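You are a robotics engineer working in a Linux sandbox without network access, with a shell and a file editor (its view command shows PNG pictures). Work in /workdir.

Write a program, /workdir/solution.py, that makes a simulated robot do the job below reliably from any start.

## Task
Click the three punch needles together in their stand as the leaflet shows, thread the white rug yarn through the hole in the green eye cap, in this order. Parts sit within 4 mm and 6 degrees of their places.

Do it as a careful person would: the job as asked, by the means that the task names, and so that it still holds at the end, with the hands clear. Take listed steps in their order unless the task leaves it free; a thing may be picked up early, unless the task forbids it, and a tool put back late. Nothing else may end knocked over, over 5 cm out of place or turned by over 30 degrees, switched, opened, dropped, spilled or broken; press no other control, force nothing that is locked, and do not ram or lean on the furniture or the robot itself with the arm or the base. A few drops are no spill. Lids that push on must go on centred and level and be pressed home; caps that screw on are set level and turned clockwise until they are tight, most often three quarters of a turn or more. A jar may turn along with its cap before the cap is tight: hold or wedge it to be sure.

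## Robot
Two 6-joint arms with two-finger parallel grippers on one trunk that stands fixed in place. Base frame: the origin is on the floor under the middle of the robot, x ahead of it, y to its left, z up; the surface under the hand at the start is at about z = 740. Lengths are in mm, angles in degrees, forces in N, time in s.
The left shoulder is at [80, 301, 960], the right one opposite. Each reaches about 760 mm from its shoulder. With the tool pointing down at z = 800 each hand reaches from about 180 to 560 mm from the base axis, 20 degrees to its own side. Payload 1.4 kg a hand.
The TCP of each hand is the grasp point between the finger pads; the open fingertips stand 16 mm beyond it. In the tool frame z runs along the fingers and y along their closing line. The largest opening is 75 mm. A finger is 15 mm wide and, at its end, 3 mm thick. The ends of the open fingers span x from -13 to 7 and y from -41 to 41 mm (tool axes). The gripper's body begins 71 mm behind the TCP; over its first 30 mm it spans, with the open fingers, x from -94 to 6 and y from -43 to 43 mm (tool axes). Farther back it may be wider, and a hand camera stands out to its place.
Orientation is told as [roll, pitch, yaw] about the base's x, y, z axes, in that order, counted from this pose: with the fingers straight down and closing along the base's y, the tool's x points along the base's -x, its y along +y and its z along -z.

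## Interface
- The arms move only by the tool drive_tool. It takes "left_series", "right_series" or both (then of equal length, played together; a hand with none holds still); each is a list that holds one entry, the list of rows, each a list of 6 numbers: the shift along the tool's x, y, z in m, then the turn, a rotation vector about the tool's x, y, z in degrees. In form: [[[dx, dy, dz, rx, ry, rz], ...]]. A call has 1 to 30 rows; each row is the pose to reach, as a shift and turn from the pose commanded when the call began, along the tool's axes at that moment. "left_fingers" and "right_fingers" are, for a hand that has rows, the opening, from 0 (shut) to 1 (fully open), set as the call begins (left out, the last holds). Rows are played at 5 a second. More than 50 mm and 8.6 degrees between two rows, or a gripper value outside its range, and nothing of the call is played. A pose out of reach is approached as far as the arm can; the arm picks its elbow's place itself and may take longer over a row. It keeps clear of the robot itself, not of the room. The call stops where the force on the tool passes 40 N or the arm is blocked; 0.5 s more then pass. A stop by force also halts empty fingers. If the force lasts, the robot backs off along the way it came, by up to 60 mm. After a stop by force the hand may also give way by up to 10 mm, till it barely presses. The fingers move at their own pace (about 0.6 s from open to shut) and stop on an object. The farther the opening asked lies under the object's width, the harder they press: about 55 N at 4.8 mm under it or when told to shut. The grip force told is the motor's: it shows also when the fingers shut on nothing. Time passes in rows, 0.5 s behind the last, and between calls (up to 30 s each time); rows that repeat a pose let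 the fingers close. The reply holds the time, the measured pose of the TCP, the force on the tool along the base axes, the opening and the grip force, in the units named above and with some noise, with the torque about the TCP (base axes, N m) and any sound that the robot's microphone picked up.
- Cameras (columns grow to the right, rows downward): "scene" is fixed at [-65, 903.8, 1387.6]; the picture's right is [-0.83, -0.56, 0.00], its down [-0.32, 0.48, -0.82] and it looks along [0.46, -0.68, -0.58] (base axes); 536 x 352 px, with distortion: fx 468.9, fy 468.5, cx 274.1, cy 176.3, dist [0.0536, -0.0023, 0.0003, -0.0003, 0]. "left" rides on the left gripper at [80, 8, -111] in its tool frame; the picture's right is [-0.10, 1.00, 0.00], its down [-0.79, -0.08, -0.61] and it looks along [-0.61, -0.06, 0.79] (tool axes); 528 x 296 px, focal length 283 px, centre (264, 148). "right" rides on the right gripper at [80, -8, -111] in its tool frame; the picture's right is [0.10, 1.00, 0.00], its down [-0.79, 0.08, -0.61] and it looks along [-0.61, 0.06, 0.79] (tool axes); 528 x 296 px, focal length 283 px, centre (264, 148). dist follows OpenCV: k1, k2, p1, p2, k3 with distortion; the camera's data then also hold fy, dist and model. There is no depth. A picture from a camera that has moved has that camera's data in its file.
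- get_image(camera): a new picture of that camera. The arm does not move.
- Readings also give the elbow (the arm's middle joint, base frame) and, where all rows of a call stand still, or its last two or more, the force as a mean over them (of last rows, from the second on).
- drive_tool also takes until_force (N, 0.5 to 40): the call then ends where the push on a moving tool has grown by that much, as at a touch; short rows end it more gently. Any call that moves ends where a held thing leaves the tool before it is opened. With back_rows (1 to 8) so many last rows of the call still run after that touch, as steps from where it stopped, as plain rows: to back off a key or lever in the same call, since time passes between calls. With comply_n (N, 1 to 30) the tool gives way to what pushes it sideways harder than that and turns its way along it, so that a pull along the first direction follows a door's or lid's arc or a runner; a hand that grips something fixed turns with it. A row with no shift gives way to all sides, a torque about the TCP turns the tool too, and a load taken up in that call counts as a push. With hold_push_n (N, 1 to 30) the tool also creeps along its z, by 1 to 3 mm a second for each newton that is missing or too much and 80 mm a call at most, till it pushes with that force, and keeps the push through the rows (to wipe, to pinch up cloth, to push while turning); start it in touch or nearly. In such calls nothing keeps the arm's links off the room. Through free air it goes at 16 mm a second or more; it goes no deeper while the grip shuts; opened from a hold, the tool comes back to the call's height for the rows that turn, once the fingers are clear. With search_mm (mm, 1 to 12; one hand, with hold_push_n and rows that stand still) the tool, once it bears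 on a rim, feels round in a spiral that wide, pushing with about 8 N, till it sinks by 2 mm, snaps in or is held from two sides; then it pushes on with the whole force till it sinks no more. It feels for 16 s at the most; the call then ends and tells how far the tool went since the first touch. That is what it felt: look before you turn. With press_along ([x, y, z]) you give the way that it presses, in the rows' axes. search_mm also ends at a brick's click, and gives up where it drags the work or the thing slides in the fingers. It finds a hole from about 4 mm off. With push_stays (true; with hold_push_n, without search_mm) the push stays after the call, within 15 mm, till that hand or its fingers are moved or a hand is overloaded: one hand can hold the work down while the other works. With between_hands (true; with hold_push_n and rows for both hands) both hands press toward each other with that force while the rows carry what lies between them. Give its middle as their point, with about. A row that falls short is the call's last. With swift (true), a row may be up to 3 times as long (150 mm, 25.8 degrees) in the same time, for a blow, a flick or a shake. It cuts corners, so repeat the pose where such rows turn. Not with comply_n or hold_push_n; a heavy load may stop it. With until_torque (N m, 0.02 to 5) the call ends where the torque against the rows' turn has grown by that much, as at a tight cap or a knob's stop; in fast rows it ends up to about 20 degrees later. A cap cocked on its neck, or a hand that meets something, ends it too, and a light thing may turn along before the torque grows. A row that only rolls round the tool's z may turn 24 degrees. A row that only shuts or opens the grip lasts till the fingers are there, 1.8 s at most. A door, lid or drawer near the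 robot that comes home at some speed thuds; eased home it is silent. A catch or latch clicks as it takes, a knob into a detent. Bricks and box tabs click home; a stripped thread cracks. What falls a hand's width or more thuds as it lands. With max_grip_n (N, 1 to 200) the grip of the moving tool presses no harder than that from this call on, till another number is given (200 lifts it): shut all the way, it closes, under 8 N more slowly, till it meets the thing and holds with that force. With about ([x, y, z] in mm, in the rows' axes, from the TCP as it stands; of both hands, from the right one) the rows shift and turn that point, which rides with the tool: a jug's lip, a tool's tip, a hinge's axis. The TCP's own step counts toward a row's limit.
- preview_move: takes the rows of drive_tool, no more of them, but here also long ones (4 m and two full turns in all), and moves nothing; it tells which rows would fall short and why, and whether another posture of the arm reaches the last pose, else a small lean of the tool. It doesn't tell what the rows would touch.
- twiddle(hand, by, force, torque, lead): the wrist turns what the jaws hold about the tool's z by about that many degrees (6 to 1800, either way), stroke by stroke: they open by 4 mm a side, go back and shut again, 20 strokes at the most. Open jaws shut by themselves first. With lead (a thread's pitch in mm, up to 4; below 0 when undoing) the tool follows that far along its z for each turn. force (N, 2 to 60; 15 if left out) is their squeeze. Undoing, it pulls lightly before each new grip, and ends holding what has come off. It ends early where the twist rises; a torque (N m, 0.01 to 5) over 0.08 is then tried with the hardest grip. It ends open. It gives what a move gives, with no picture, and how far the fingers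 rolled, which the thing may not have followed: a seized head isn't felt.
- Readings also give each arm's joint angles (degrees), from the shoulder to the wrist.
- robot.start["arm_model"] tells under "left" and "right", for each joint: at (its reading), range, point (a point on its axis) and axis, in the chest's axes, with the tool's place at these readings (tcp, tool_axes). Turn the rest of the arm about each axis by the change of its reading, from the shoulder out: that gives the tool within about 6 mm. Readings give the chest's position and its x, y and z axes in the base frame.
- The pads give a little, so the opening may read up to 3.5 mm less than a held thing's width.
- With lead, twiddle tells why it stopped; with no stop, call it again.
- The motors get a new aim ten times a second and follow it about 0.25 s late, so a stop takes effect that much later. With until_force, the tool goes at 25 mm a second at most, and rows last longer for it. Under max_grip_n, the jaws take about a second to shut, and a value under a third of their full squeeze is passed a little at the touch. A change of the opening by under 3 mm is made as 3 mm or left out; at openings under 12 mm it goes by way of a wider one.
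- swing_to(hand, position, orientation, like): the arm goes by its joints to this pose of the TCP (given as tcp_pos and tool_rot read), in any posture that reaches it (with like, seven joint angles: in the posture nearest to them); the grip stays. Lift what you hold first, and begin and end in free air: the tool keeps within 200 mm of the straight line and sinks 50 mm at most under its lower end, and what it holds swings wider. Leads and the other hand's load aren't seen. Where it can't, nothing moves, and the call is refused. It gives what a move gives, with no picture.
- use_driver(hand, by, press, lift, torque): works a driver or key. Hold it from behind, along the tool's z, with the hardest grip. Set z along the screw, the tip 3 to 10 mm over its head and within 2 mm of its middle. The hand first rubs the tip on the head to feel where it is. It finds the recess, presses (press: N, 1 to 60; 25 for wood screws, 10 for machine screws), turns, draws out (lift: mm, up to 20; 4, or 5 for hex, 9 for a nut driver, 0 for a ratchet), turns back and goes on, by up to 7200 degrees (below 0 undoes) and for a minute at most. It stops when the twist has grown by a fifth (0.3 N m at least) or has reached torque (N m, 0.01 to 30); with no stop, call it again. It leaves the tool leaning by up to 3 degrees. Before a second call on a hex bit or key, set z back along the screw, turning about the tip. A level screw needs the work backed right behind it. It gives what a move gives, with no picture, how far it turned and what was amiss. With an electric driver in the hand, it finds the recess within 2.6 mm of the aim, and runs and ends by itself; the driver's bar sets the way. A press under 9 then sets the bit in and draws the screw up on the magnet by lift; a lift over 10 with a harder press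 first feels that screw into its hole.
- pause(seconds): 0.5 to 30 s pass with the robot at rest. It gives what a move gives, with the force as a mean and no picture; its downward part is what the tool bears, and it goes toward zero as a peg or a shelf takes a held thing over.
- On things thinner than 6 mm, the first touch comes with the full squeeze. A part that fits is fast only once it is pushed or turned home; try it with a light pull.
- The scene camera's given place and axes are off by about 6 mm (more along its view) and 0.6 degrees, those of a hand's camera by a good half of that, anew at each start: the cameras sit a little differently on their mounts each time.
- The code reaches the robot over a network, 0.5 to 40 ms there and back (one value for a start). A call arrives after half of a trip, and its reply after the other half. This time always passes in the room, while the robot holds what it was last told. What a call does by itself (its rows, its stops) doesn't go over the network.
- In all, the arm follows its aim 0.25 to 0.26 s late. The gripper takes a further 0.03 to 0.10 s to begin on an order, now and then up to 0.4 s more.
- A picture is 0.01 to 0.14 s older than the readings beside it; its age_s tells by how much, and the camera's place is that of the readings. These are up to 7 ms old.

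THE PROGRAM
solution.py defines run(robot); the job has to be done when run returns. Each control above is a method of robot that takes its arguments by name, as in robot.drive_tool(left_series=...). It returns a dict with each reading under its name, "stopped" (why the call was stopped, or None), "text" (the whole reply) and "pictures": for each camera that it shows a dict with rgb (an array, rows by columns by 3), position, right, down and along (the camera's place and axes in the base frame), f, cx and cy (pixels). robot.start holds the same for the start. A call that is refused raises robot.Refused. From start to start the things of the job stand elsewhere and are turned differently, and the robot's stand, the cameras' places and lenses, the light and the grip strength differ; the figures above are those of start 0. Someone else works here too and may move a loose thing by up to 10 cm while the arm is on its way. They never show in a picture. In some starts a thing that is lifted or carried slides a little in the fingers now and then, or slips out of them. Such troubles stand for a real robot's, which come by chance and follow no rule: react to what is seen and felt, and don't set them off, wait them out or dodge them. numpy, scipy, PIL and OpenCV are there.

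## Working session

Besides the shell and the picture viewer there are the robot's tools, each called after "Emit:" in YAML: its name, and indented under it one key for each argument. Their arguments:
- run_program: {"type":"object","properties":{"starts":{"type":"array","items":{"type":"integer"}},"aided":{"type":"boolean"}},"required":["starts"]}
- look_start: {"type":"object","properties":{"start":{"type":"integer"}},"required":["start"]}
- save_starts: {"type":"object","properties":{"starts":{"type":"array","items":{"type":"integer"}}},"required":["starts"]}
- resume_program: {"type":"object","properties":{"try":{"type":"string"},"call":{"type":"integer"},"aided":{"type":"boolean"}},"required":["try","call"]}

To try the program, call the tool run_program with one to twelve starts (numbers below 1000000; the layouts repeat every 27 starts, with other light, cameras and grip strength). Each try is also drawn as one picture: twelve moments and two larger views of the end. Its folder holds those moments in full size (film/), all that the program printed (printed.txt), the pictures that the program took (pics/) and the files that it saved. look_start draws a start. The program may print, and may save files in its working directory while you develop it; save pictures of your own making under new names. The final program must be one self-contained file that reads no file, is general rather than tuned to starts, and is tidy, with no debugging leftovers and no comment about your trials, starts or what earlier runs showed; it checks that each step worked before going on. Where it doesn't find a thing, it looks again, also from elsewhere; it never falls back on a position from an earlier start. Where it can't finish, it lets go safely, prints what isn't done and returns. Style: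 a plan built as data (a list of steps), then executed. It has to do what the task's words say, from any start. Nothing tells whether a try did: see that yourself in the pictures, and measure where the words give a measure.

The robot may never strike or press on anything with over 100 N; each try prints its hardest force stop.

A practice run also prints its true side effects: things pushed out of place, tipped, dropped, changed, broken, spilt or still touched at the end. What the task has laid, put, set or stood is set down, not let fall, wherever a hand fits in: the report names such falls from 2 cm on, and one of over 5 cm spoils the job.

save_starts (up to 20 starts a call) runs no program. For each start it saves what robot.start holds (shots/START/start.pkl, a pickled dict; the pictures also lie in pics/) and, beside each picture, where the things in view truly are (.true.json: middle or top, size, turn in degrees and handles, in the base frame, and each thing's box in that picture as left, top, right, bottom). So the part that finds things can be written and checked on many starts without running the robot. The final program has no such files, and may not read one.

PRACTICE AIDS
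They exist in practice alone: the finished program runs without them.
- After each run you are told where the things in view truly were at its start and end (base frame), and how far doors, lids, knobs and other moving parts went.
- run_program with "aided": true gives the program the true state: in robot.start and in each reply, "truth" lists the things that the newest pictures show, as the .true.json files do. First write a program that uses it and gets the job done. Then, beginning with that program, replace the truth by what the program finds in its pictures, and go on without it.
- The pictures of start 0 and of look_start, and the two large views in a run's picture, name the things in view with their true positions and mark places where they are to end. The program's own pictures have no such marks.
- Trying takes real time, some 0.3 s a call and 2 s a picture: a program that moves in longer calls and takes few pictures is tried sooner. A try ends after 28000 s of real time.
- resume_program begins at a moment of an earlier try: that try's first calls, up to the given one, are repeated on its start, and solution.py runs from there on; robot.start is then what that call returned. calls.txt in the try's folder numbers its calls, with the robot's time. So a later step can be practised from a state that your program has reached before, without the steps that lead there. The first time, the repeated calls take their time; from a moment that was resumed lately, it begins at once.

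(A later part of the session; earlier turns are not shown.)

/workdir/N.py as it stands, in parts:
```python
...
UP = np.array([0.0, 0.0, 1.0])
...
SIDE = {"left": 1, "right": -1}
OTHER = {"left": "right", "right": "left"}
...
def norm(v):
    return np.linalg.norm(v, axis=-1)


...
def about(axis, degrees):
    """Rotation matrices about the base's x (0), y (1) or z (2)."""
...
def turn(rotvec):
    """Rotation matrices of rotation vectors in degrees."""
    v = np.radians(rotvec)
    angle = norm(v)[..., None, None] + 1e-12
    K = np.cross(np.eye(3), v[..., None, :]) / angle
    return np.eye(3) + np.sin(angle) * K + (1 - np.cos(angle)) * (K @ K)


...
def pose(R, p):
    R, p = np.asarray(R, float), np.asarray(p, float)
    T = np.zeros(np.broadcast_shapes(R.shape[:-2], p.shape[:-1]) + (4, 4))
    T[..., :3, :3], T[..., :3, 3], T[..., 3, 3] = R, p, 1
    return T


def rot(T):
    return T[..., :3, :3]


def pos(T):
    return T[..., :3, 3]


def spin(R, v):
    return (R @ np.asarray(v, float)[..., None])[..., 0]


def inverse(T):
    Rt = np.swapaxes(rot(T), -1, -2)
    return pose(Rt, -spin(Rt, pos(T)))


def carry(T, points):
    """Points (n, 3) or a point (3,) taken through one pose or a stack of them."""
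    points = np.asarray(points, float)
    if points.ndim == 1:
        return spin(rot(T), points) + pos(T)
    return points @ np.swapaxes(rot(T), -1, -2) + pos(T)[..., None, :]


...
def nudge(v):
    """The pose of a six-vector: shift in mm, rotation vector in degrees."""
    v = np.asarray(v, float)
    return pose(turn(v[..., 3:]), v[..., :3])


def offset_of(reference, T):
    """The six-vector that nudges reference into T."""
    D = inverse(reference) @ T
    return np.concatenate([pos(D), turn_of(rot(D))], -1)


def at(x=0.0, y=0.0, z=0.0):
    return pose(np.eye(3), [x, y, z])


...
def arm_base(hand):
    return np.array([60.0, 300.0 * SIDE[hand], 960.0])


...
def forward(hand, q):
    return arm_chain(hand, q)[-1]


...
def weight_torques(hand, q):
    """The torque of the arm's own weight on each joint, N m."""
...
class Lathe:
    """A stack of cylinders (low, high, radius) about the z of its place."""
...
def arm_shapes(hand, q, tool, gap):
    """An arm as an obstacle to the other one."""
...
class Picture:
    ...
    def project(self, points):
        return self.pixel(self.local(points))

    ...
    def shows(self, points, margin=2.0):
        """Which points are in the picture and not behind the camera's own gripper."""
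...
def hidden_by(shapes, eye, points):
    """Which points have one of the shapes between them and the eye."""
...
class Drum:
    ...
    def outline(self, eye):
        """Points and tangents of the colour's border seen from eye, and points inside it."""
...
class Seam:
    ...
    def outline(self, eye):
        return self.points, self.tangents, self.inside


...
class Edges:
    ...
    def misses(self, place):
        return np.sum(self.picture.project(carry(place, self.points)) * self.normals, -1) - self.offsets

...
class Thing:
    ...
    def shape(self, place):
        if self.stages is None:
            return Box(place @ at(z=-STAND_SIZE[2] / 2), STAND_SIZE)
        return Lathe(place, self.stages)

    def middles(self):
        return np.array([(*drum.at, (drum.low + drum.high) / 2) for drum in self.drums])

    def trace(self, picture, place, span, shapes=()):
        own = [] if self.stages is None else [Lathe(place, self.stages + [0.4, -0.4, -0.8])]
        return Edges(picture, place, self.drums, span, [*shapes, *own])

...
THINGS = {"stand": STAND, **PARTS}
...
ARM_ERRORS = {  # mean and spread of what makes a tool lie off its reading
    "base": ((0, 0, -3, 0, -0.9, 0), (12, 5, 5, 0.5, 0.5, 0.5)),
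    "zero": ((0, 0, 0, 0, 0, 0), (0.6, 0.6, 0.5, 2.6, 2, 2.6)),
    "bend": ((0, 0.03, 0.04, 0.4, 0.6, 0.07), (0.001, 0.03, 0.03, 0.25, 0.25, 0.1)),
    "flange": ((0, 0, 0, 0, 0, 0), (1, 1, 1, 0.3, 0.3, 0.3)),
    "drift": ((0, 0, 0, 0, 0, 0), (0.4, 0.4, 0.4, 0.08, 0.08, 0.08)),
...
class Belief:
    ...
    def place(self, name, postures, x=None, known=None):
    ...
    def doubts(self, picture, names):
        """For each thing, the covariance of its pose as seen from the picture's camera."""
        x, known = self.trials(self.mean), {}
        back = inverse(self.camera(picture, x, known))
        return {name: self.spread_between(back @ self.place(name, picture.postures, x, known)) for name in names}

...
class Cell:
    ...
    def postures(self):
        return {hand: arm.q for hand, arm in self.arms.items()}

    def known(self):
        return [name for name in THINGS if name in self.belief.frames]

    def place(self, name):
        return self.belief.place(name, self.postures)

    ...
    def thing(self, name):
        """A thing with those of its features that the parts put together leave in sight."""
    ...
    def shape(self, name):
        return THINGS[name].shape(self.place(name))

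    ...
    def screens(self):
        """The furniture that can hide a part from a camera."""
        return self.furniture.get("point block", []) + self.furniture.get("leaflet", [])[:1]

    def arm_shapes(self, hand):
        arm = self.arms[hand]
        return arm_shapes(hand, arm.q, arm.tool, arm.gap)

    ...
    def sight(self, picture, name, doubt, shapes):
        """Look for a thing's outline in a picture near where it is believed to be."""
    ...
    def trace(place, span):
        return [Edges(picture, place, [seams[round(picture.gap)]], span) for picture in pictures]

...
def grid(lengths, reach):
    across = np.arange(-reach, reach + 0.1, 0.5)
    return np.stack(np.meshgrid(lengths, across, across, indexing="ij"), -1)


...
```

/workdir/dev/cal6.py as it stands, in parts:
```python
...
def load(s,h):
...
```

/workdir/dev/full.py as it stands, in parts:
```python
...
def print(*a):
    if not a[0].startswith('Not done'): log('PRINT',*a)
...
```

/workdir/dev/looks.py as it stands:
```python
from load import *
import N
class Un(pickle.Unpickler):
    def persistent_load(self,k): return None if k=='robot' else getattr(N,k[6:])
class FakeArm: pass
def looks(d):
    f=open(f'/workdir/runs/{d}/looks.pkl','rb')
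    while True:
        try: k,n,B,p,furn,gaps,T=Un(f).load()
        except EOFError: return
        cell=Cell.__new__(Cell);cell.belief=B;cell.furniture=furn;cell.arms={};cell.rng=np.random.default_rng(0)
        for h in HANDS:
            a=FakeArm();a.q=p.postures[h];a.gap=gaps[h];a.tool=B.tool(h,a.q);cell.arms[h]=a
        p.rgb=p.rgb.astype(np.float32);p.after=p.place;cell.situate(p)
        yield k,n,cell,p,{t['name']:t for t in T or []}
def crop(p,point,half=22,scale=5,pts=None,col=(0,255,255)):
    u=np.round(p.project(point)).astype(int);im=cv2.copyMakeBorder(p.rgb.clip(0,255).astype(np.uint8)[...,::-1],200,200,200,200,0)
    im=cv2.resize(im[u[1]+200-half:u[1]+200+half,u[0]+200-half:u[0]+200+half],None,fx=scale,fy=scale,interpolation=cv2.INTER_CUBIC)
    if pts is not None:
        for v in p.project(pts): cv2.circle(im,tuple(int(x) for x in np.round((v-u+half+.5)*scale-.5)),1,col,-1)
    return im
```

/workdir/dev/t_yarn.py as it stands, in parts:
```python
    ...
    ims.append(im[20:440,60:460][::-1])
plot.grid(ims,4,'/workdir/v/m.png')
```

```bash
cd /workdir && cat dev/fake.py truth.py | head -70; sed -n 1,305p src/p8_survey.py
```

```text
from load import *
class R0:
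    def __init__(s,k): s.start=TR.start(k)
def fake(s,done=9):
    cell=Cell(R0(s));T=TR.truth(s);st=T['needle stand']
    cell.belief.put('stand',pose(about(2,st['yaw']),[*st['centre'][:2],STAND_TOP]),[.1]*6)
    for n in list(PARTS)[:done]: cell.belief.put(n,seat_on_support(n),[.1]*6,support_of(n))
    cell.furniture={}
    if 'needle leaflet' in T:
        L=T['needle leaflet'];R=about(2,L['yaw']+90);cell.furniture['leaflet']=leaflet_shapes(pose(R,[*(np.array(L['centre'])-96*R[:,0])[:2],TABLE]))
    for n,k in (('point block','point block'),('handle rest','handle rest'),('skein','rug wool skein')):
        if k in T: cell.furniture[n]=[Box(pose(about(2,T[k]['yaw']),T[k]['centre']),np.array(T[k]['size']))]
    for a in cell.arms.values(): a.motor=PARK.copy();a.gap=0
    return cell
import json,pickle,numpy as np
def truth(s):
    T={}
    for c in ['scene','left','right']:
        for t in json.load(open(f'/workdir/shots/{s}/pics/000_{c}.true.json'))['things']:
            T.setdefault(t['name'],t)
    return T
def start(s): return pickle.load(open(f'/workdir/shots/{s}/start.pkl','rb'))
# ---------------------------------------------------------------- surveying the table

WORK_AREA = np.array(list(itertools.product(np.arange(230.0, 800, 30), np.arange(-430.0, 700, 30), [TABLE])))


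def view_worth(cameras, points, gap):
    """How well each camera pose would show each point past fingers with a gap, from 0 to 1."""
    local = carry(inverse(cameras), points)
    across, down = (np.moveaxis(local[..., :2] / np.maximum(local[..., 2:], 1), -1, 0))
    clear = (np.abs(across) < 0.88) & (down > -0.48) & (down < np.minimum(np.abs(np.abs(across) - gap / 290) - 0.18, 0.3))
    steep = (pos(cameras)[:, None, 2] - points[:, 2]) / norm(local)
    return clear * np.clip(380 / norm(local), 0, 1) ** 2 * np.clip(2.2 * steep - 0.9, 0, 1)


def sweep(cell, points, wants, count, distances=(280, 400), hands=HANDS, together=False):
    """Take pictures from the postures that best show the wanted points, bit by bit or all together."""
    options = [cell.viewpoints(hand, points, distances, (0, 45), 8000, cell.shapes()) for hand in hands]
    owner = np.repeat(hands, [len(q) for q, _ in options])
    q, cameras = (np.concatenate(part) for part in zip(*options))
    gap, chosen = max(cell.arms[hand].gap for hand in hands), []
    worth = np.vstack([view_worth(some, points, gap) for some in np.array_split(cameras, 20)], dtype=np.float32)
    if together:
        worth *= np.mean(worth > 0, 1, keepdims=True) ** 6
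    for _ in range(min(count, len(q))):
        apart = [np.minimum(1, 0.3 + norm(q[:, 3:] - q[k, 3:]) / 90) * (norm(pos(cameras) - pos(cameras[k])) > 60)
                 for k in chosen]
        chosen.append(np.argmax(worth @ wants * np.min(apart + [np.ones(len(q))], 0)))
        wants *= 1 - 0.6 * worth[chosen[-1]]
    pictures = []
    for hand in sorted(set(owner[chosen]), key=lambda hand: -norm(cell.arms[hand].q - PARK)):
        cell.park(OTHER[hand])
        own = [k for k in chosen if owner[k] == hand]
        while own:
            own.sort(key=lambda k: -norm(q[k] - cell.arms[hand].q))
            cell.go(str(hand), q[own.pop()])
            pictures.append(cell.look(str(hand)))
    return pictures


def searches(cell, near):
    """Ever more pictures: round a place, if there is one, and then of the whole table."""
    pictures = []
    for radius, count in ((130, 4), (math.inf, 12), (math.inf, 12))[near is None:]:
        points = WORK_AREA if radius == math.inf else near * [1, 1, 0] + TABLE * UP + cell.rng.uniform(-radius, radius, (150, 3)) * [1, 1, 0]
        for arm in cell.arms.values():
            if arm.opening > 0:
                arm.set_fingers(0)
        pictures = pictures[-12:] + sweep(cell, points, np.ones(len(points)), count, (220, 340))
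        yield pictures


def fit_mount(pictures, guess):
    """Where a camera sits on its gripper, from the outline of the fingers."""
    told = [picture.place for picture in pictures]
    for picture in pictures:
        picture.place, picture.screens = np.eye(4), []
    seams = {round(picture.gap): finger_seam(picture.gap) for picture in pictures}

    def trace(place, span):
        return [Edges(picture, place, [seams[round(picture.gap)]], span) for picture in pictures]

    tool, _ = fit_outline(trace, inverse(guess), information(3, 3, 4, 0.4, 0.4, 0.4) * len(pictures) / 2,
                          (14, 10, 6, 4, 2.5, 2))
    for picture, place in zip(pictures, told):
        picture.place = place
    return inverse(tool)


def spot_stand(picture):
    """The stand's sighting in a picture that shows all three rings, however far off the camera's place is."""
    rings, eye, best = [], pos(picture.place), None
    for colour in COLOURS:
        spots = [(picture.on_level(centre, STAND_TOP), area) for centre, area in picture.blobs(colour)]
        rings.append([spot for spot, area in spots if 300 < true_area(picture, spot, area) < 1500])
    for red, blue, green in itertools.product(*rings):
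        if abs(norm(green - red) - 150) < 35 and norm((red + green) / 2 - blue) < 12:
            middle = eye + (blue - eye) * 150 / norm(green - red)
            guess = pose(about(2, bearing(green - red)), middle) @ at(y=-HOLES["blue"][1])
            place, (edges,) = fit_outline(lambda place, span: [STAND.trace(picture, place, span)], guess,
                                          information(10, 10, 15, 5, 5, 5), (6, 5, 3, 2))
            sighting = Sighting(edges, place)
            if sighting.hits > max(70, 0.6 * sighting.looked) and (best is None or sighting.hits > best.hits):
                best = sighting
    return best


def true_area(picture, spot, pixels):
    """The area square to the line of sight of so many pixels at a spot."""
    local = picture.local(spot)
    return pixels * local[2] ** 3 / norm(local) / picture.f[0] ** 2


def level(place, height):
    """The upright pose nearest to a place, at a height."""
    return pose(about(2, bearing(rot(place)[:, 0])), [*pos(place)[:2], height])


def resting_poses(part):
    """The ways a part may stand, lie or lean on the table or hang on the point block."""
    tilts = {"point": (90, 76, 106), "handle": (93, 82, 103), "cap": (90, 135)}[part.kind]
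    axes = [heading(h) * math.sin(math.radians(t)) + UP * math.cos(math.radians(t))
            for t in tilts for h in range(0, 360, 12 if part.kind != "cap" else 30)]
    poses = pose(frame_along(np.array(axes)), np.zeros(3))
    poses[:, 2, 3] = TABLE - part.lowest(poses)
    heights = [-part.stages[0, 0]] + [BLOCK_SIZE[2] + 7] * (part.kind == "point")
    return np.array([*(at(z=TABLE + height) for height in heights), *poses])


def colour_match(part, places, pictures):
    """For each place, the matching less the mismatching area of the part's colours, and the area in view."""
    gain, area, views = np.zeros(len(places)), np.zeros(len(places)), 1e-9
    for picture in pictures:
        weight = min(1, 350 / norm(picture.local(pos(places[0])))) ** 2
        views += weight
        for drum in part.drums:
            points, areas = drum.patches()
            points, areas = carry(places, points), areas @ np.swapaxes(rot(places), -1, -2)
            facing = np.maximum(np.sum(areas * unit(pos(picture.place) - points), -1), 0) * weight
            facing *= picture.shows(points[0].mean(0))
            gain += np.sum(facing * (picture.sample(drum.colour, points) - (0.2 if drum.colour == "grey" else 0.4)), -1)
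            area += facing.sum(-1)
    return gain / views, area / views


def best_pose(part, picture, pixel, pictures, rng):
    """The resting pose of a part behind a pixel that best explains the colours, with its gain and area."""
    places = resting_poses(part)
    places[:, :3, 3] = picture.on_level(np.tile(pixel, (len(places), 1)), places[:, 2, 3])
    gain, area = colour_match(part, places, pictures)
    if part.kind == "cap":
        gain[1:] -= 40
    results = []
    for k in np.argsort(-gain)[:1 if part.kind == "cap" else 3]:
        place = places[k]
        for size in (1, 0.6, 0.35):
            jitter = rng.normal(size=(30, 3)) * size * (np.arange(30) > 0)[:, None]
            trials = pose(about(2, 6 * jitter[:, 2]) @ rot(place), pos(place) + jitter * [2.5, 2.5, 0])
            gains, areas = colour_match(part, trials, pictures)
            place = trials[gains.argmax()]
        results.append((gains.max() - 40 * (part.kind == "cap" and k > 0), areas[gains.argmax()], place))
    return max(results, key=lambda result: result[0])


def on_work_area(cell, spot):
    """Whether a spot on the table is before the robot and not behind the leaflet."""
    hidden = [shape.distance(spot) < -3 for shape in cell.furniture.get("leaflet", [])[1:]]
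    return norm(WORK_AREA - spot).min() < 70 and not any(hidden)


def spot_parts(cell, pictures, names):
    """Search the pictures for loose parts; gives the place of each that is found."""
    taken = [name for name in cell.known() if name not in names]
    shapes = [THINGS[name].shape(cell.place(name)) for name in taken] + cell.screens()
    found = {}
    for colour in {PARTS[name].colour for name in names}:
        own = [THINGS[name].shape(cell.place(name)) for name in taken if THINGS[name].colour in (colour, "")]
        blobs = [(area, picture, centre) for picture in pictures for centre, area in picture.blobs(colour)]
        tried, offers = [], []
        for area, picture, centre in sorted(blobs, key=lambda blob: -blob[0]):
            spots = picture.on_level(np.tile(centre, (4, 1)), TABLE + np.array([9.0, 20, 34, 47]))
            if (not 90 < true_area(picture, spots[0], area) < 900 or norm(spots[0] - pos(picture.place)) > 750
                    or not on_work_area(cell, spots[0]) or any(norm(spots - spot).min() < 9 for spot in tried) or any(s.distance(spots).min() < 3 for s in own)):
                continue
            views = [[view for view in pictures if view.shows(spot, 6)
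                      and not hidden_by(shapes, pos(view.place), spot[None])[0]] for spot in spots]
            around = np.array([(0, 0, 0), *(4 * heading(np.arange(0, 360, 60)))])
            support = [np.mean([view.sample(colour, spot + around).max() for view in seen] or [0])
                       for spot, seen in zip(spots, views)]
            if max(support) < 0.55:
                continue
            k = int(np.argmax(np.array(support) - [0, 0.05, 0.1, 0.1]))
            tried.append(spots[k])
            near = sorted(views[k], key=lambda view: norm(view.local(spots[k])))[:5]
            fits = {kind: best_pose(PARTS[f"{colour} {kind}"], picture, centre, near, cell.rng) for kind in KINDS}
            for kind, (gain, seen_area, guess) in fits.items():
                if f"{colour} {kind}" in names and gain > 0.75 * max(fit[0] for fit in fits.values()) and gain > 0.12 * seen_area:
                    place, share = refine_part(PARTS[f"{colour} {kind}"], guess, near, shapes)
                    offers.append((share + gain / seen_area, f"{colour} {kind}", place, share))
        for _, name, place, share in sorted(offers, key=lambda offer: -offer[0]):
            apart = all(norm(pos(place) - pos(other)) > 10 for other in found.values())
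            if name not in found and share > 0.45 and apart:
                found[name] = place
    return found


def refine_part(part, guess, pictures, shapes):
    """Fit a part's outline in several pictures; gives its place and the share of its outline that is seen."""
    place, traced = fit_outline(lambda place, span: [part.trace(view, place, span, shapes) for view in pictures],
                                guess, information(3, 3, 3, 5, 5, 1), (4, 3, 2))
    return place, sum(edges.hits(place) for edges in traced) / max(20, sum(edges.looked for edges in traced))


def lying(part, spots, bearings):
    """Poses in which a part rests flat on the table: a cap upright, the others on their sides."""
    tilt, height = {"point": (90, 8), "handle": (92.5, 13), "cap": (0, 6.5)}[part.kind]
    return pose(about(2, bearings + 90) @ about(0, tilt), spots * [1, 1, 0] + (TABLE + height) * UP)


def resting(part, place, tolerance=3.0):
    """A place set onto the table where it nearly lies flat there, with the spread of its errors."""
    axis = rot(place)[:, 2]
    flat = lying(part, pos(place), bearing(axis))
    if angle_between(axis, rot(flat)[:, 2]) < (12 if part.kind == "cap" else 5) and abs(flat[2, 3] - place[2, 3]) < tolerance:
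        return flat, (3, 3, 0.05, 0.05, 0.05, 0.01) if part.kind == "cap" else (3, 0.1, 3, 0.4, 4, 0.01)
    return pose(frame_along(axis), pos(place)), (3, 3, 3, 4, 4, 0.01)


def calibrate(cell, pictures):
    """Find the stand, the furniture and the parts in the survey's pictures, and with them the errors of the arms."""
    belief = cell.belief
    for hand in HANDS:
        belief.mounts[hand] = fit_mount([picture for picture in pictures if picture.camera == hand], belief.mounts[hand])
    for picture in pictures:
        cell.situate(picture)
    fresh = belief.mean.copy(), belief.cov.copy()
    views = [(picture, {"stand": sighting}) for picture in pictures if (sighting := spot_stand(picture))]
    if len({picture.camera for picture, _ in views}) < len(HANDS):
        raise Trouble("the stand is not in sight of both hands")
    stand = level(views[0][0].place @ views[0][1]["stand"].relative, STAND_TOP)
    belief.put("stand", stand, (60, 60, 0.2, 0.1, 0.1, 15))
    belief.absorb(views, 1.5, 6)
    for _ in range(2):
        for picture in pictures:
            cell.situate(picture)
        cell.furniture = {"leaflet": leaflet_shapes(spot_leaflet(pictures, cell.rng)[0])}
        for name, place in spot_parts(cell, pictures, list(PARTS)).items():
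            belief.put(name, *resting(PARTS[name], place, 5))
        views = [(picture, cell.sightings(picture)[0]) for picture in pictures]
        size = len(fresh[0])
        belief.mean[:size], belief.cov[:size, :], belief.cov[:, :size] = fresh[0], 0, 0
        belief.cov[:size, :size] = fresh[1]
        belief.put("stand", level(cell.place("stand"), STAND_TOP), (20, 20, 0.2, 0.1, 0.1, 5))
        for name in set(cell.known()) & set(PARTS):
            belief.loosen(name, np.where(np.diag(belief.cov)[belief.slots[name]] > 4, 8, 0))
        belief.absorb(views, 1.2, 6)
    cell.furniture = spot_furniture(cell, pictures)
    cell.yarn = spot_yarn(pictures, [cell.shape("stand")])
    spots = [pos(cell.place(name)) for name in cell.known()] + [pos(shapes[0].place) for shapes in cell.furniture.values()]
    cell.furniture["beyond"] = beyond_shapes(np.max(spots, 0)[1])
    cell.span = np.minimum(np.min(spots, 0) + [25, 0, 0], pos(stand) - [110, 200, 0]), np.minimum(np.max(spots, 0), 620)
    return views


def take_survey(cell):
    """Pictures of the whole table, and by each hand of the stand, with open and with shut fingers."""
    for hand in HANDS:
        cell.park(hand)
        cell.arms[hand].set_fingers(0)
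    x, y, _ = WORK_AREA.T
    pictures = sweep(cell, WORK_AREA, np.where((x < 760) & (y > -350) & (y < 660), 1, 0.3), 14)
    seen = [(sighting.hits, picture.place @ sighting.relative) for picture in pictures if (sighting := spot_stand(picture))]
    if not seen:
        raise Trouble("the stand is not to be found")
    rings = STAND.middles()[::2, None] + 35 * heading(np.arange(0, 360, 60))
    rings = carry(max(seen, key=lambda pair: pair[0])[1], rings.reshape(-1, 3))
    for hand, opening in itertools.product(sorted(HANDS, key=lambda hand: hand != pictures[-1].camera), (0, FULL_GAP)):
        cell.arms[hand].set_fingers(opening)
        pictures += sweep(cell, rings, np.ones(len(rings)), 2, (260, 450), (hand,), together=True)
    return pictures


def survey(cell):
    """Learn where everything is."""
    calibrate(cell, take_survey(cell))


def note_parts(cell, pictures, name):
    """Look for a part in pictures, along with any of its colour whose place is not known."""
    names = [other for other in PARTS if other == name or other not in cell.known()]
    found = spot_parts(cell, pictures, names)
    for other, place in found.items():
        for mistaken in cell.known():
            if mistaken in PARTS and cell.parent(mistaken) is None and norm(pos(cell.place(mistaken)) - pos(place)) < 12:
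                cell.forget(mistaken)
        cell.belief.put(other, *resting(PARTS[other], place))
    if found:
        cell.belief.absorb([(picture, cell.sightings(picture, list(found))[0]) for picture in pictures], 1.0, 4)
    return name in found


def from_elsewhere(picture, target):
    """A rating of lines of sight that likes those far from the one of a picture."""
    return lambda sights: np.minimum(angle_between(sights, target - pos(picture.place)) / 35, 1) ** 2


def confirm_part(cell, name):
    """Make a loose part out afresh in two close pictures, or forget it."""
    target = pos(cell.place(name))
    pictures = [cell.view(target, (0, 40))]
    pictures.append(cell.view(target, (0, 50), (pictures[0].camera,), from_elsewhere(pictures[0], target)))
    if note_parts(cell, pictures, name) and norm(pos(cell.place(name)) - target) < 45:
        return True
    if name in cell.known():
        cell.forget(name)
    return False


def locate(cell, name):
    """Find a loose part: where it was, round there, or anywhere on the table."""
    if name in cell.known() and confirm_part(cell, name):
        return
    for pictures in searches(cell, cell.last_seen.get(name)):
        if note_parts(cell, pictures, name) and confirm_part(cell, name):
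            return
    raise Trouble(f"the {name} is not to be found")
```

```bash
cd /workdir && df -h . | tail -1; du -sh runs runs/031_start0; grep -h "\-> \(left\|right\)" runs/031_start0/log.txt | tr '\n' ';'; grep -h "lean" runs/031_start0/log.txt | head -30 | cut -c1-150; cat dev/ed.py
```

```text
/dev/vda        252G  4.1G   78G   5% /
2.2G	runs
   -> left p20 r190 s0.24;   -> left p20 r280 s0.23;   -> left p10 r250 s0.30;   -> left p20 r290 s0.23;   -> left p20 r260 s0.23;   -> left p20 r270 s0.22;   -> left p10 r240 s0.30;  lean 5 f [-1.1  0.   3.7] is [ 0.3 -0.1 -0.5 -0.  -0.1 -0. ] lead [ 0.3  1.   0.4 -2.1 -0.  -0.4] snaps 0
  lean 9 f [ 3.1 -0.7  8.8] is [ 0.4 -0.1 -1.6 -0.  -0.1 -0. ] lead [ 0.4  2.3  1.1 -0.5  0.2 -0.2] snaps 0
  lean 12 f [-3.   0.6  7.6] is [ 0.9 -0.2 -1.6 -0.1 -0.2 -0. ] lead [ 0.4  3.   0.9 -2.1  0.5 -0.6] snaps 0
  lean 15 f [ 2.2  0.1 12.1] is [ 1.1 -0.4 -2.4 -0.1 -0.3 -0.1] lead [ 0.3  4.4  1.8  0.9  0.6 -0.1] snaps 0
  lean 17 f [-1.3  0.2 14.3] is [ 1.3 -0.5 -3.5 -0.  -0.2 -0.1] lead [ 0.2  5.5  2.   0.3  1.3 -0.3] snaps 0
  lean 19 f [-3.   0.9 17.2] is [ 1.5 -0.5 -5.4  0.1  0.  -0.1] lead [ 0.1  6.4  3.   1.7  1.5 -0.1] snaps 1
  lean 5 f [-0.6  0.5  3.4] is [-0.2 -0.2  0.3  0.   0.  -0. ] lead [ 0.2  1.9  0.7  1.2 -0.2 -0.5] snaps 1
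  lean 9 f [-0.4  0.4  6.8] is [-0.6  0.  -0.7  0.1  0.2 -0. ] lead [ 0.2  3.1  1.7  2.2 -0.3 -0.6] snaps 1
  lean 12 f [ 0.2 -0.2 11.1] is [-1.1  0.4 -2.   0.3  0.5 -0.1] lead [ 0.1  4.1  2.9  2.8 -0.4 -0.6] snaps 1
  lean 15 f [-0.1 -0.1 13.8] is [-1.9  0.8 -3.7  0.2  0.4 -0.1] lead [ 0.1  5.1  3.1  3.3 -0.5 -0.6] snaps 1
  lean 17 f [-2.5  0.8 15.3] is [-2.8  0.8 -5.1  0.2  0.6 -0.2] lead [ 0.2  5.6  3.9  3.4 -0.6 -0.4] snaps 2
  lean 5 f [ 0.5 -0.2  4.8] is [-0.3 -0.1 -0.5 -0.   0.1  0.2] lead [ 0.2  1.9  0.5  0.2 -0.2  0.1] snaps 2
  lean 9 f [-2.   0.5  6.3] is [ 0.2 -0.1 -1.3 -0.   0.2  0.2] lead [ 0.2  2.5  1.4 -0.2 -0.3  0.1] snaps 2
  lean 12 f [-0.3  0.2 10.6] is [-0.3 -0.  -2.1  0.   0.4  0.2] lead [ 0.2  3.5  2.6  1.1 -0.2 -0. ] snaps 2
  lean 15 f [ 2.4  0.  14.7] is [-1.  -0.1 -3.9  0.1  0.4  0.2] lead [ 0.1  4.4  3.1  1.6 -0.2 -0.2] snaps 2
  lean 17 f [ 0.8  0.  15.8] is [-1.   0.1 -4.2  0.1  0.3  0.2] lead [ 0.1  4.7  3.2 -0.1 -0.  -0.3] snaps 2
  lean 19 f [ 2.6 -0.2 18.8] is [-1.2  0.1 -5.1  0.1  0.2  0.2] lead [ 0.1  5.4  3.5 -0.4  0.  -0.3] snaps 3
  lean 5 f [ 3.4 -1.4  2. ] is [ 4.3 -1.5  0.1 -0.4 -1.   0.1] lead [ 0.2  0.1  0.2 -0.6  0.1  0.4] snaps 3
  lean 9 f [-4.8  2.2  0.9] is [ 6.7 -2.8 -0.  -0.6 -1.5  0.3] lead [ 0.2  1.5 -0.4 -0.8 -0.4  0.5] snaps 3
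  lean 12 f [-1.3  0.5  6.5] is [ 0.6 -0.6 -2.   0.2  0.6  0.1] lead [ 0.1  3.   0.8  2.2 -0.2  0.1] snaps 3
  lean 15 f [ 2.8 -0.9 12. ] is [ 0.  -0.4 -3.   0.3  0.8  0. ] lead [ 0.   3.8  2.3  3.1 -0.3 -0.1] snaps 3
  lean 17 f [ 0.6  0.2 15.1] is [ 0.8 -0.7 -4.1  0.2  0.6  0. ] lead [ 0.2  4.4  3.2  1.4 -0.5  0.2] snaps 3
  lean 19 f [-2.5  0.6 16.1] is [-0.6 -0.2 -6.3  0.1  0.3 -0. ] lead [ 0.1  5.6  2.9  2.2 -0.5  0.2] snaps 4
  lean 5 f [-3.   1.9 -0.2] is [ 7.6 -3.5  0.1 -0.8 -1.7 -0.1] lead [ 0.2  0.8 -0.3 -0.9 -0.  -0.2] snaps 4
  lean 9 f [-3.   1.7  4.4] is [-0.8  0.4 -1.3  0.3  0.5 -0.3] lead [ 0.2  2.8 -0.4  1.2  0.3 -0.2] snaps 4
  lean 12 f [-1.   0.4  8.8] is [-2.6  1.2 -2.7  0.6  1.2 -0.3] lead [ 0.   3.5  1.9  2.8  0.3 -0.3] snaps 4
  lean 15 f [ 1.7 -1.2 13.7] is [-5.4  2.5 -5.7  0.5  1.1 -0.3] lead [ 0.1  5.1  2.   4.2  0.2 -0.3] snaps 5
  lean 5 f [-1.8  0.5  0.9] is [ 1.3  0.4 -0.4  0.2 -0.3 -0.2] lead [ 0.3  0.3 -0.1 -0.5  0.3 -0.3] snaps 5
  lean 9 f [0.4 0.2 4.7] is [-0.1  0.8 -1.2  0.2  0.1 -0.3] lead [ 0.2  1.5  0.7  0.8  0.3 -0.1] snaps 5
  lean 12 f [ 2.9 -0.7  8.5] is [-1.1  1.  -2.2  0.3  0.3 -0.4] lead [0.2 2.5 1.2 0.7 0.4 0.1] snaps 5
def sub(f,a,b,n=1):
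    f=f if '/' in f else 'src/'+[x for x in __import__('os').listdir('src') if x.startswith(f)][0]
    s=open(f).read();assert a in s,(f,a);open(f,'w').write(s.replace(a,b,n))
def between(f,a,b,new):
    f=f if '/' in f else 'src/'+[x for x in __import__('os').listdir('src') if x.startswith(f)][0]
    s=open(f).read();i=s.index(a);j=s.index(b,i+1) if b else len(s);open(f,'w').write(s[:i]+new+s[j:])
```

```bash
cd /workdir/dev && export OMP_NUM_THREADS=1 OPENBLAS_NUM_THREADS=1 && cat > t_d.py <<'E'
from ck import *
from scipy.optimize import least_squares
def data(ds,h):
    out=[]
    for d in ds: out+=[o for o in pickle.load(open(f'/workdir/v/tc_{d}.pkl','rb'))[0] if o[1]==h]
    return out
def fit(D,h,g,show=False):
    q=np.array([o[2] for o in D]);C=np.array([o[3] for o in D]);M=D[-1][5]
    F=np.diag(np.square([.4,.4,.4,.08,.08,.08]));W=[]
    for o in D:
        H=o[4];H=np.linalg.solve(np.eye(6)+H@F,H);v,V=np.linalg.eigh((H+H.T)/2);W.append((V*np.sqrt(np.maximum(v,0))).T)
    W=np.array(W);keys=['base','zero','bend','flange']
    m=np.concatenate([ARM_ERRORS[k][0] for k in keys]+[[0,0,0]]);s=np.concatenate([ARM_ERRORS[k][1] for k in keys]+[[5,2,.5]])
    tau=weight_torques(h,q);foot=at(*arm_base(h));az=about(2,-SIDE[h]*q[:,0])
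    def model(x):
        T=foot@nudge(x[:6])@inverse(foot)@forward(h,q+x[6:12]+x[12:18]*tau)@nudge(x[18:24]);G=g(q[:,2])[:,None]
        return pose(turn(G*x[26]*az[:,:,1])@rot(T),pos(T)+G*(x[24]*az[:,:,0]+x[25]*UP))@M
    res=lambda x:spin(W,offset_of(C,model(x)))
    r=least_squares(lambda x:np.concatenate([res(x).ravel(),(x-m)/s]),m,x_scale=s,loss='soft_l1',f_scale=2)
    return r.cost,r.x,norm(res(r.x)),q
if __name__=='__main__':
  b=lambda q3:np.sin(np.radians(q3-13.8))
  for ds,h in ((['031_start18','032_start18'],'left'),(['031_start18'],'right'),(['031_start0'],'left'),(['031_start0'],'right')):
    D=data(ds,h);print(ds,h,len(D),'q3',np.percentile([o[2][2] for o in D],[0,10,50,100]).round())
    for name,g in (('none',lambda q3:0*q3),('1',lambda q3:.37/b(q3)),('2',lambda q3:(.37/b(q3))**2),('3',lambda q3:(.37/b(q3))**3),('damp',lambda q3:.3/(.16+b(q3)**2)),('exp',lambda q3:np.exp((35-q3)/15))):
        c,x,e,q=fit(D,h,g);print('  ',name,round(c),x[24:],'base',x[:3],'z4',x[9].round(2),np.percentile(e,[50,90,100]))
E
python3 t_d.py
```

```text
['031_start18', '032_start18'] left 118 q3 [ 31.  35.  83. 140.]
   none 836 [0. 0. 0.] base [-5.38  0.4  -0.01] z4 -4.42 [ 3.77  6.32 11.03]
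   1 442 [-8.73 -1.78  0.27] base [ 0.63 -1.02  0.97] z4 -5.15 [ 2.27  4.34 17.78]
   2 423 [-6.55 -0.94  0.16] base [-0.46 -0.78 -0.37] z4 -5.06 [ 2.24  4.45 20.74]
   3 456 [-5.14 -0.5   0.08] base [-1.25 -0.59 -0.79] z4 -4.95 [ 2.41  4.47 22.8 ]
   damp 432 [-8.29 -1.8   0.29] base [ 0.43 -0.99  0.6 ] z4 -5.22 [ 2.27  4.44 16.81]
   exp 401 [-7.09 -1.34  0.23] base [-0.28 -0.85 -0.5 ] z4 -5.2 [ 2.25  4.3  18.41]
['031_start18'] right 19 q3 [34. 34. 70. 94.]
   none 29 [0. 0. 0.] base [10.97  0.28 -0.06] z4 -2.42 [1.25 1.76 3.56]
   1 20 [4.73 1.98 0.24] base [ 8.28 -5.53  2.54] z4 -2.65 [1.07 1.48 3.11]
   2 21 [3.05 1.43 0.18] base [10.27 -3.86  3.42] z4 -2.73 [1.06 1.6  2.93]
   3 23 [2.05 1.1  0.14] base [10.93 -2.65  3.05] z4 -2.74 [1.12 1.71 2.9 ]
   damp 20 [4.26 1.95 0.23] base [ 8.89 -5.25  2.82] z4 -2.61 [1.05 1.46 3.17]
   exp 21 [3.27 1.64 0.18] base [10.39 -4.09  3.78] z4 -2.66 [1.04 1.5  3.02]
['031_start0'] left 105 q3 [ 37.  57.  93. 151.]
   none 564 [0. 0. 0.] base [ 3.35  5.32 -5.1 ] z4 2.34 [ 2.75  6.14 19.49]
   1 553 [-2.69  0.86 -0.28] base [ 3.9   5.31 -4.49] z4 2.35 [ 2.65  6.24 19.68]
   2 553 [-3.23  1.22 -0.36] base [ 3.71  5.41 -4.62] z4 2.3 [ 2.63  6.32 19.62]
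   3 553 [-3.73  1.46 -0.37] base [ 3.59  5.47 -4.72] z4 2.27 [ 2.63  6.35 19.57]
   damp 554 [-2.5   0.82 -0.29] base [ 3.8   5.35 -4.53] z4 2.33 [ 2.63  6.29 19.66]
   exp 553 [-3.22  1.4  -0.35] base [ 3.66  5.46 -4.47] z4 2.18 [ 2.67  6.28 19.65]
['031_start0'] right 27 q3 [31. 33. 61. 95.]
   none 93 [0. 0. 0.] base [-1.84  6.66 -4.  ] z4 1.85 [2.27 4.15 6.03]
   1 89 [-2.05 -0.64  0.07] base [-0.8   8.09 -2.68] z4 1.41 [2.2  3.95 6.12]
   2 88 [-1.57 -0.43  0.04] base [-1.09  7.81 -2.74] z4 1.36 [2.17 3.9  6.16]
   3 87 [-1.21 -0.31  0.01] base [-1.24  7.56 -2.9 ] z4 1.39 [2.11 3.96 6.16]
   damp 89 [-1.97 -0.66  0.09] base [-0.93  8.12 -2.69] z4 1.37 [2.21 3.87 6.13]
   exp 88 [-1.73 -0.53  0.08] base [-1.18  7.96 -2.65] z4 1.3 [2.16 3.81 6.17]
```

```bash
cd /workdir/dev && export OMP_NUM_THREADS=1 OPENBLAS_NUM_THREADS=1 && cat >> ck.py <<'E'
def edge_crop(cell,p,n,half=40,scale=4):
    T=cell.belief.place(n,p.postures);o=OTHER[p.camera]
    sh=[THINGS[x].shape(cell.belief.place(x,p.postures)) for x in cell.known() if x!=n]+cell.screens()+arm_shapes(o,p.postures[o],cell.arms[o].tool,cell.arms[o].gap)
    s=cell.sight(p,n,cell.belief.doubts(p,[n])[n],sh);T=p.place@s.relative;th=cell.thing(n)
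    E=th.trace(p,T,2,sh);c=carry(T,th.middles().mean(0));u=np.round(p.project(c)).astype(int);im=crop(p,c,half,scale)
    px=lambda v:tuple(int(x) for x in np.round((v-u+half+.5)*scale-.5))
    own=[] if th.stages is None else [Lathe(T,th.stages+[.4,-.4,-.8])]
    for d in th.drums:
        P=carry(T,d.outline(carry(inverse(T),pos(p.place)))[0]);P=P[p.shows(P,3)];P=P[~hidden_by(sh+own,pos(p.place),P)]
        for v in p.project(P): cv2.circle(im,px(v),1,(0,0,255),-1)
    for v,m in zip(p.project(carry(T,E.points)),E.misses(T)): cv2.circle(im,px(v),1,(0,255,0) if abs(m)<1.1 else (0,255,255),-1)
    cv2.putText(im,f'{s.hits}/{s.looked}',(3,14),0,.5,(255,255,255),1);return im
E
python3 - <<'E'
from ck import *
ims=[]
for k,n,cell,p,T in looks('031_start18'):
    if k in(41,42,48,49,50,58,78,81,98,99,118,119,64,43,110): 
        im=edge_crop(cell,p,n);cv2.putText(im,str(k),(3,34),0,.5,(255,0,255),1);ims.append(im)
plot.grid(ims,5,'/workdir/v/m.png')
E
```

```text
(no output)
```

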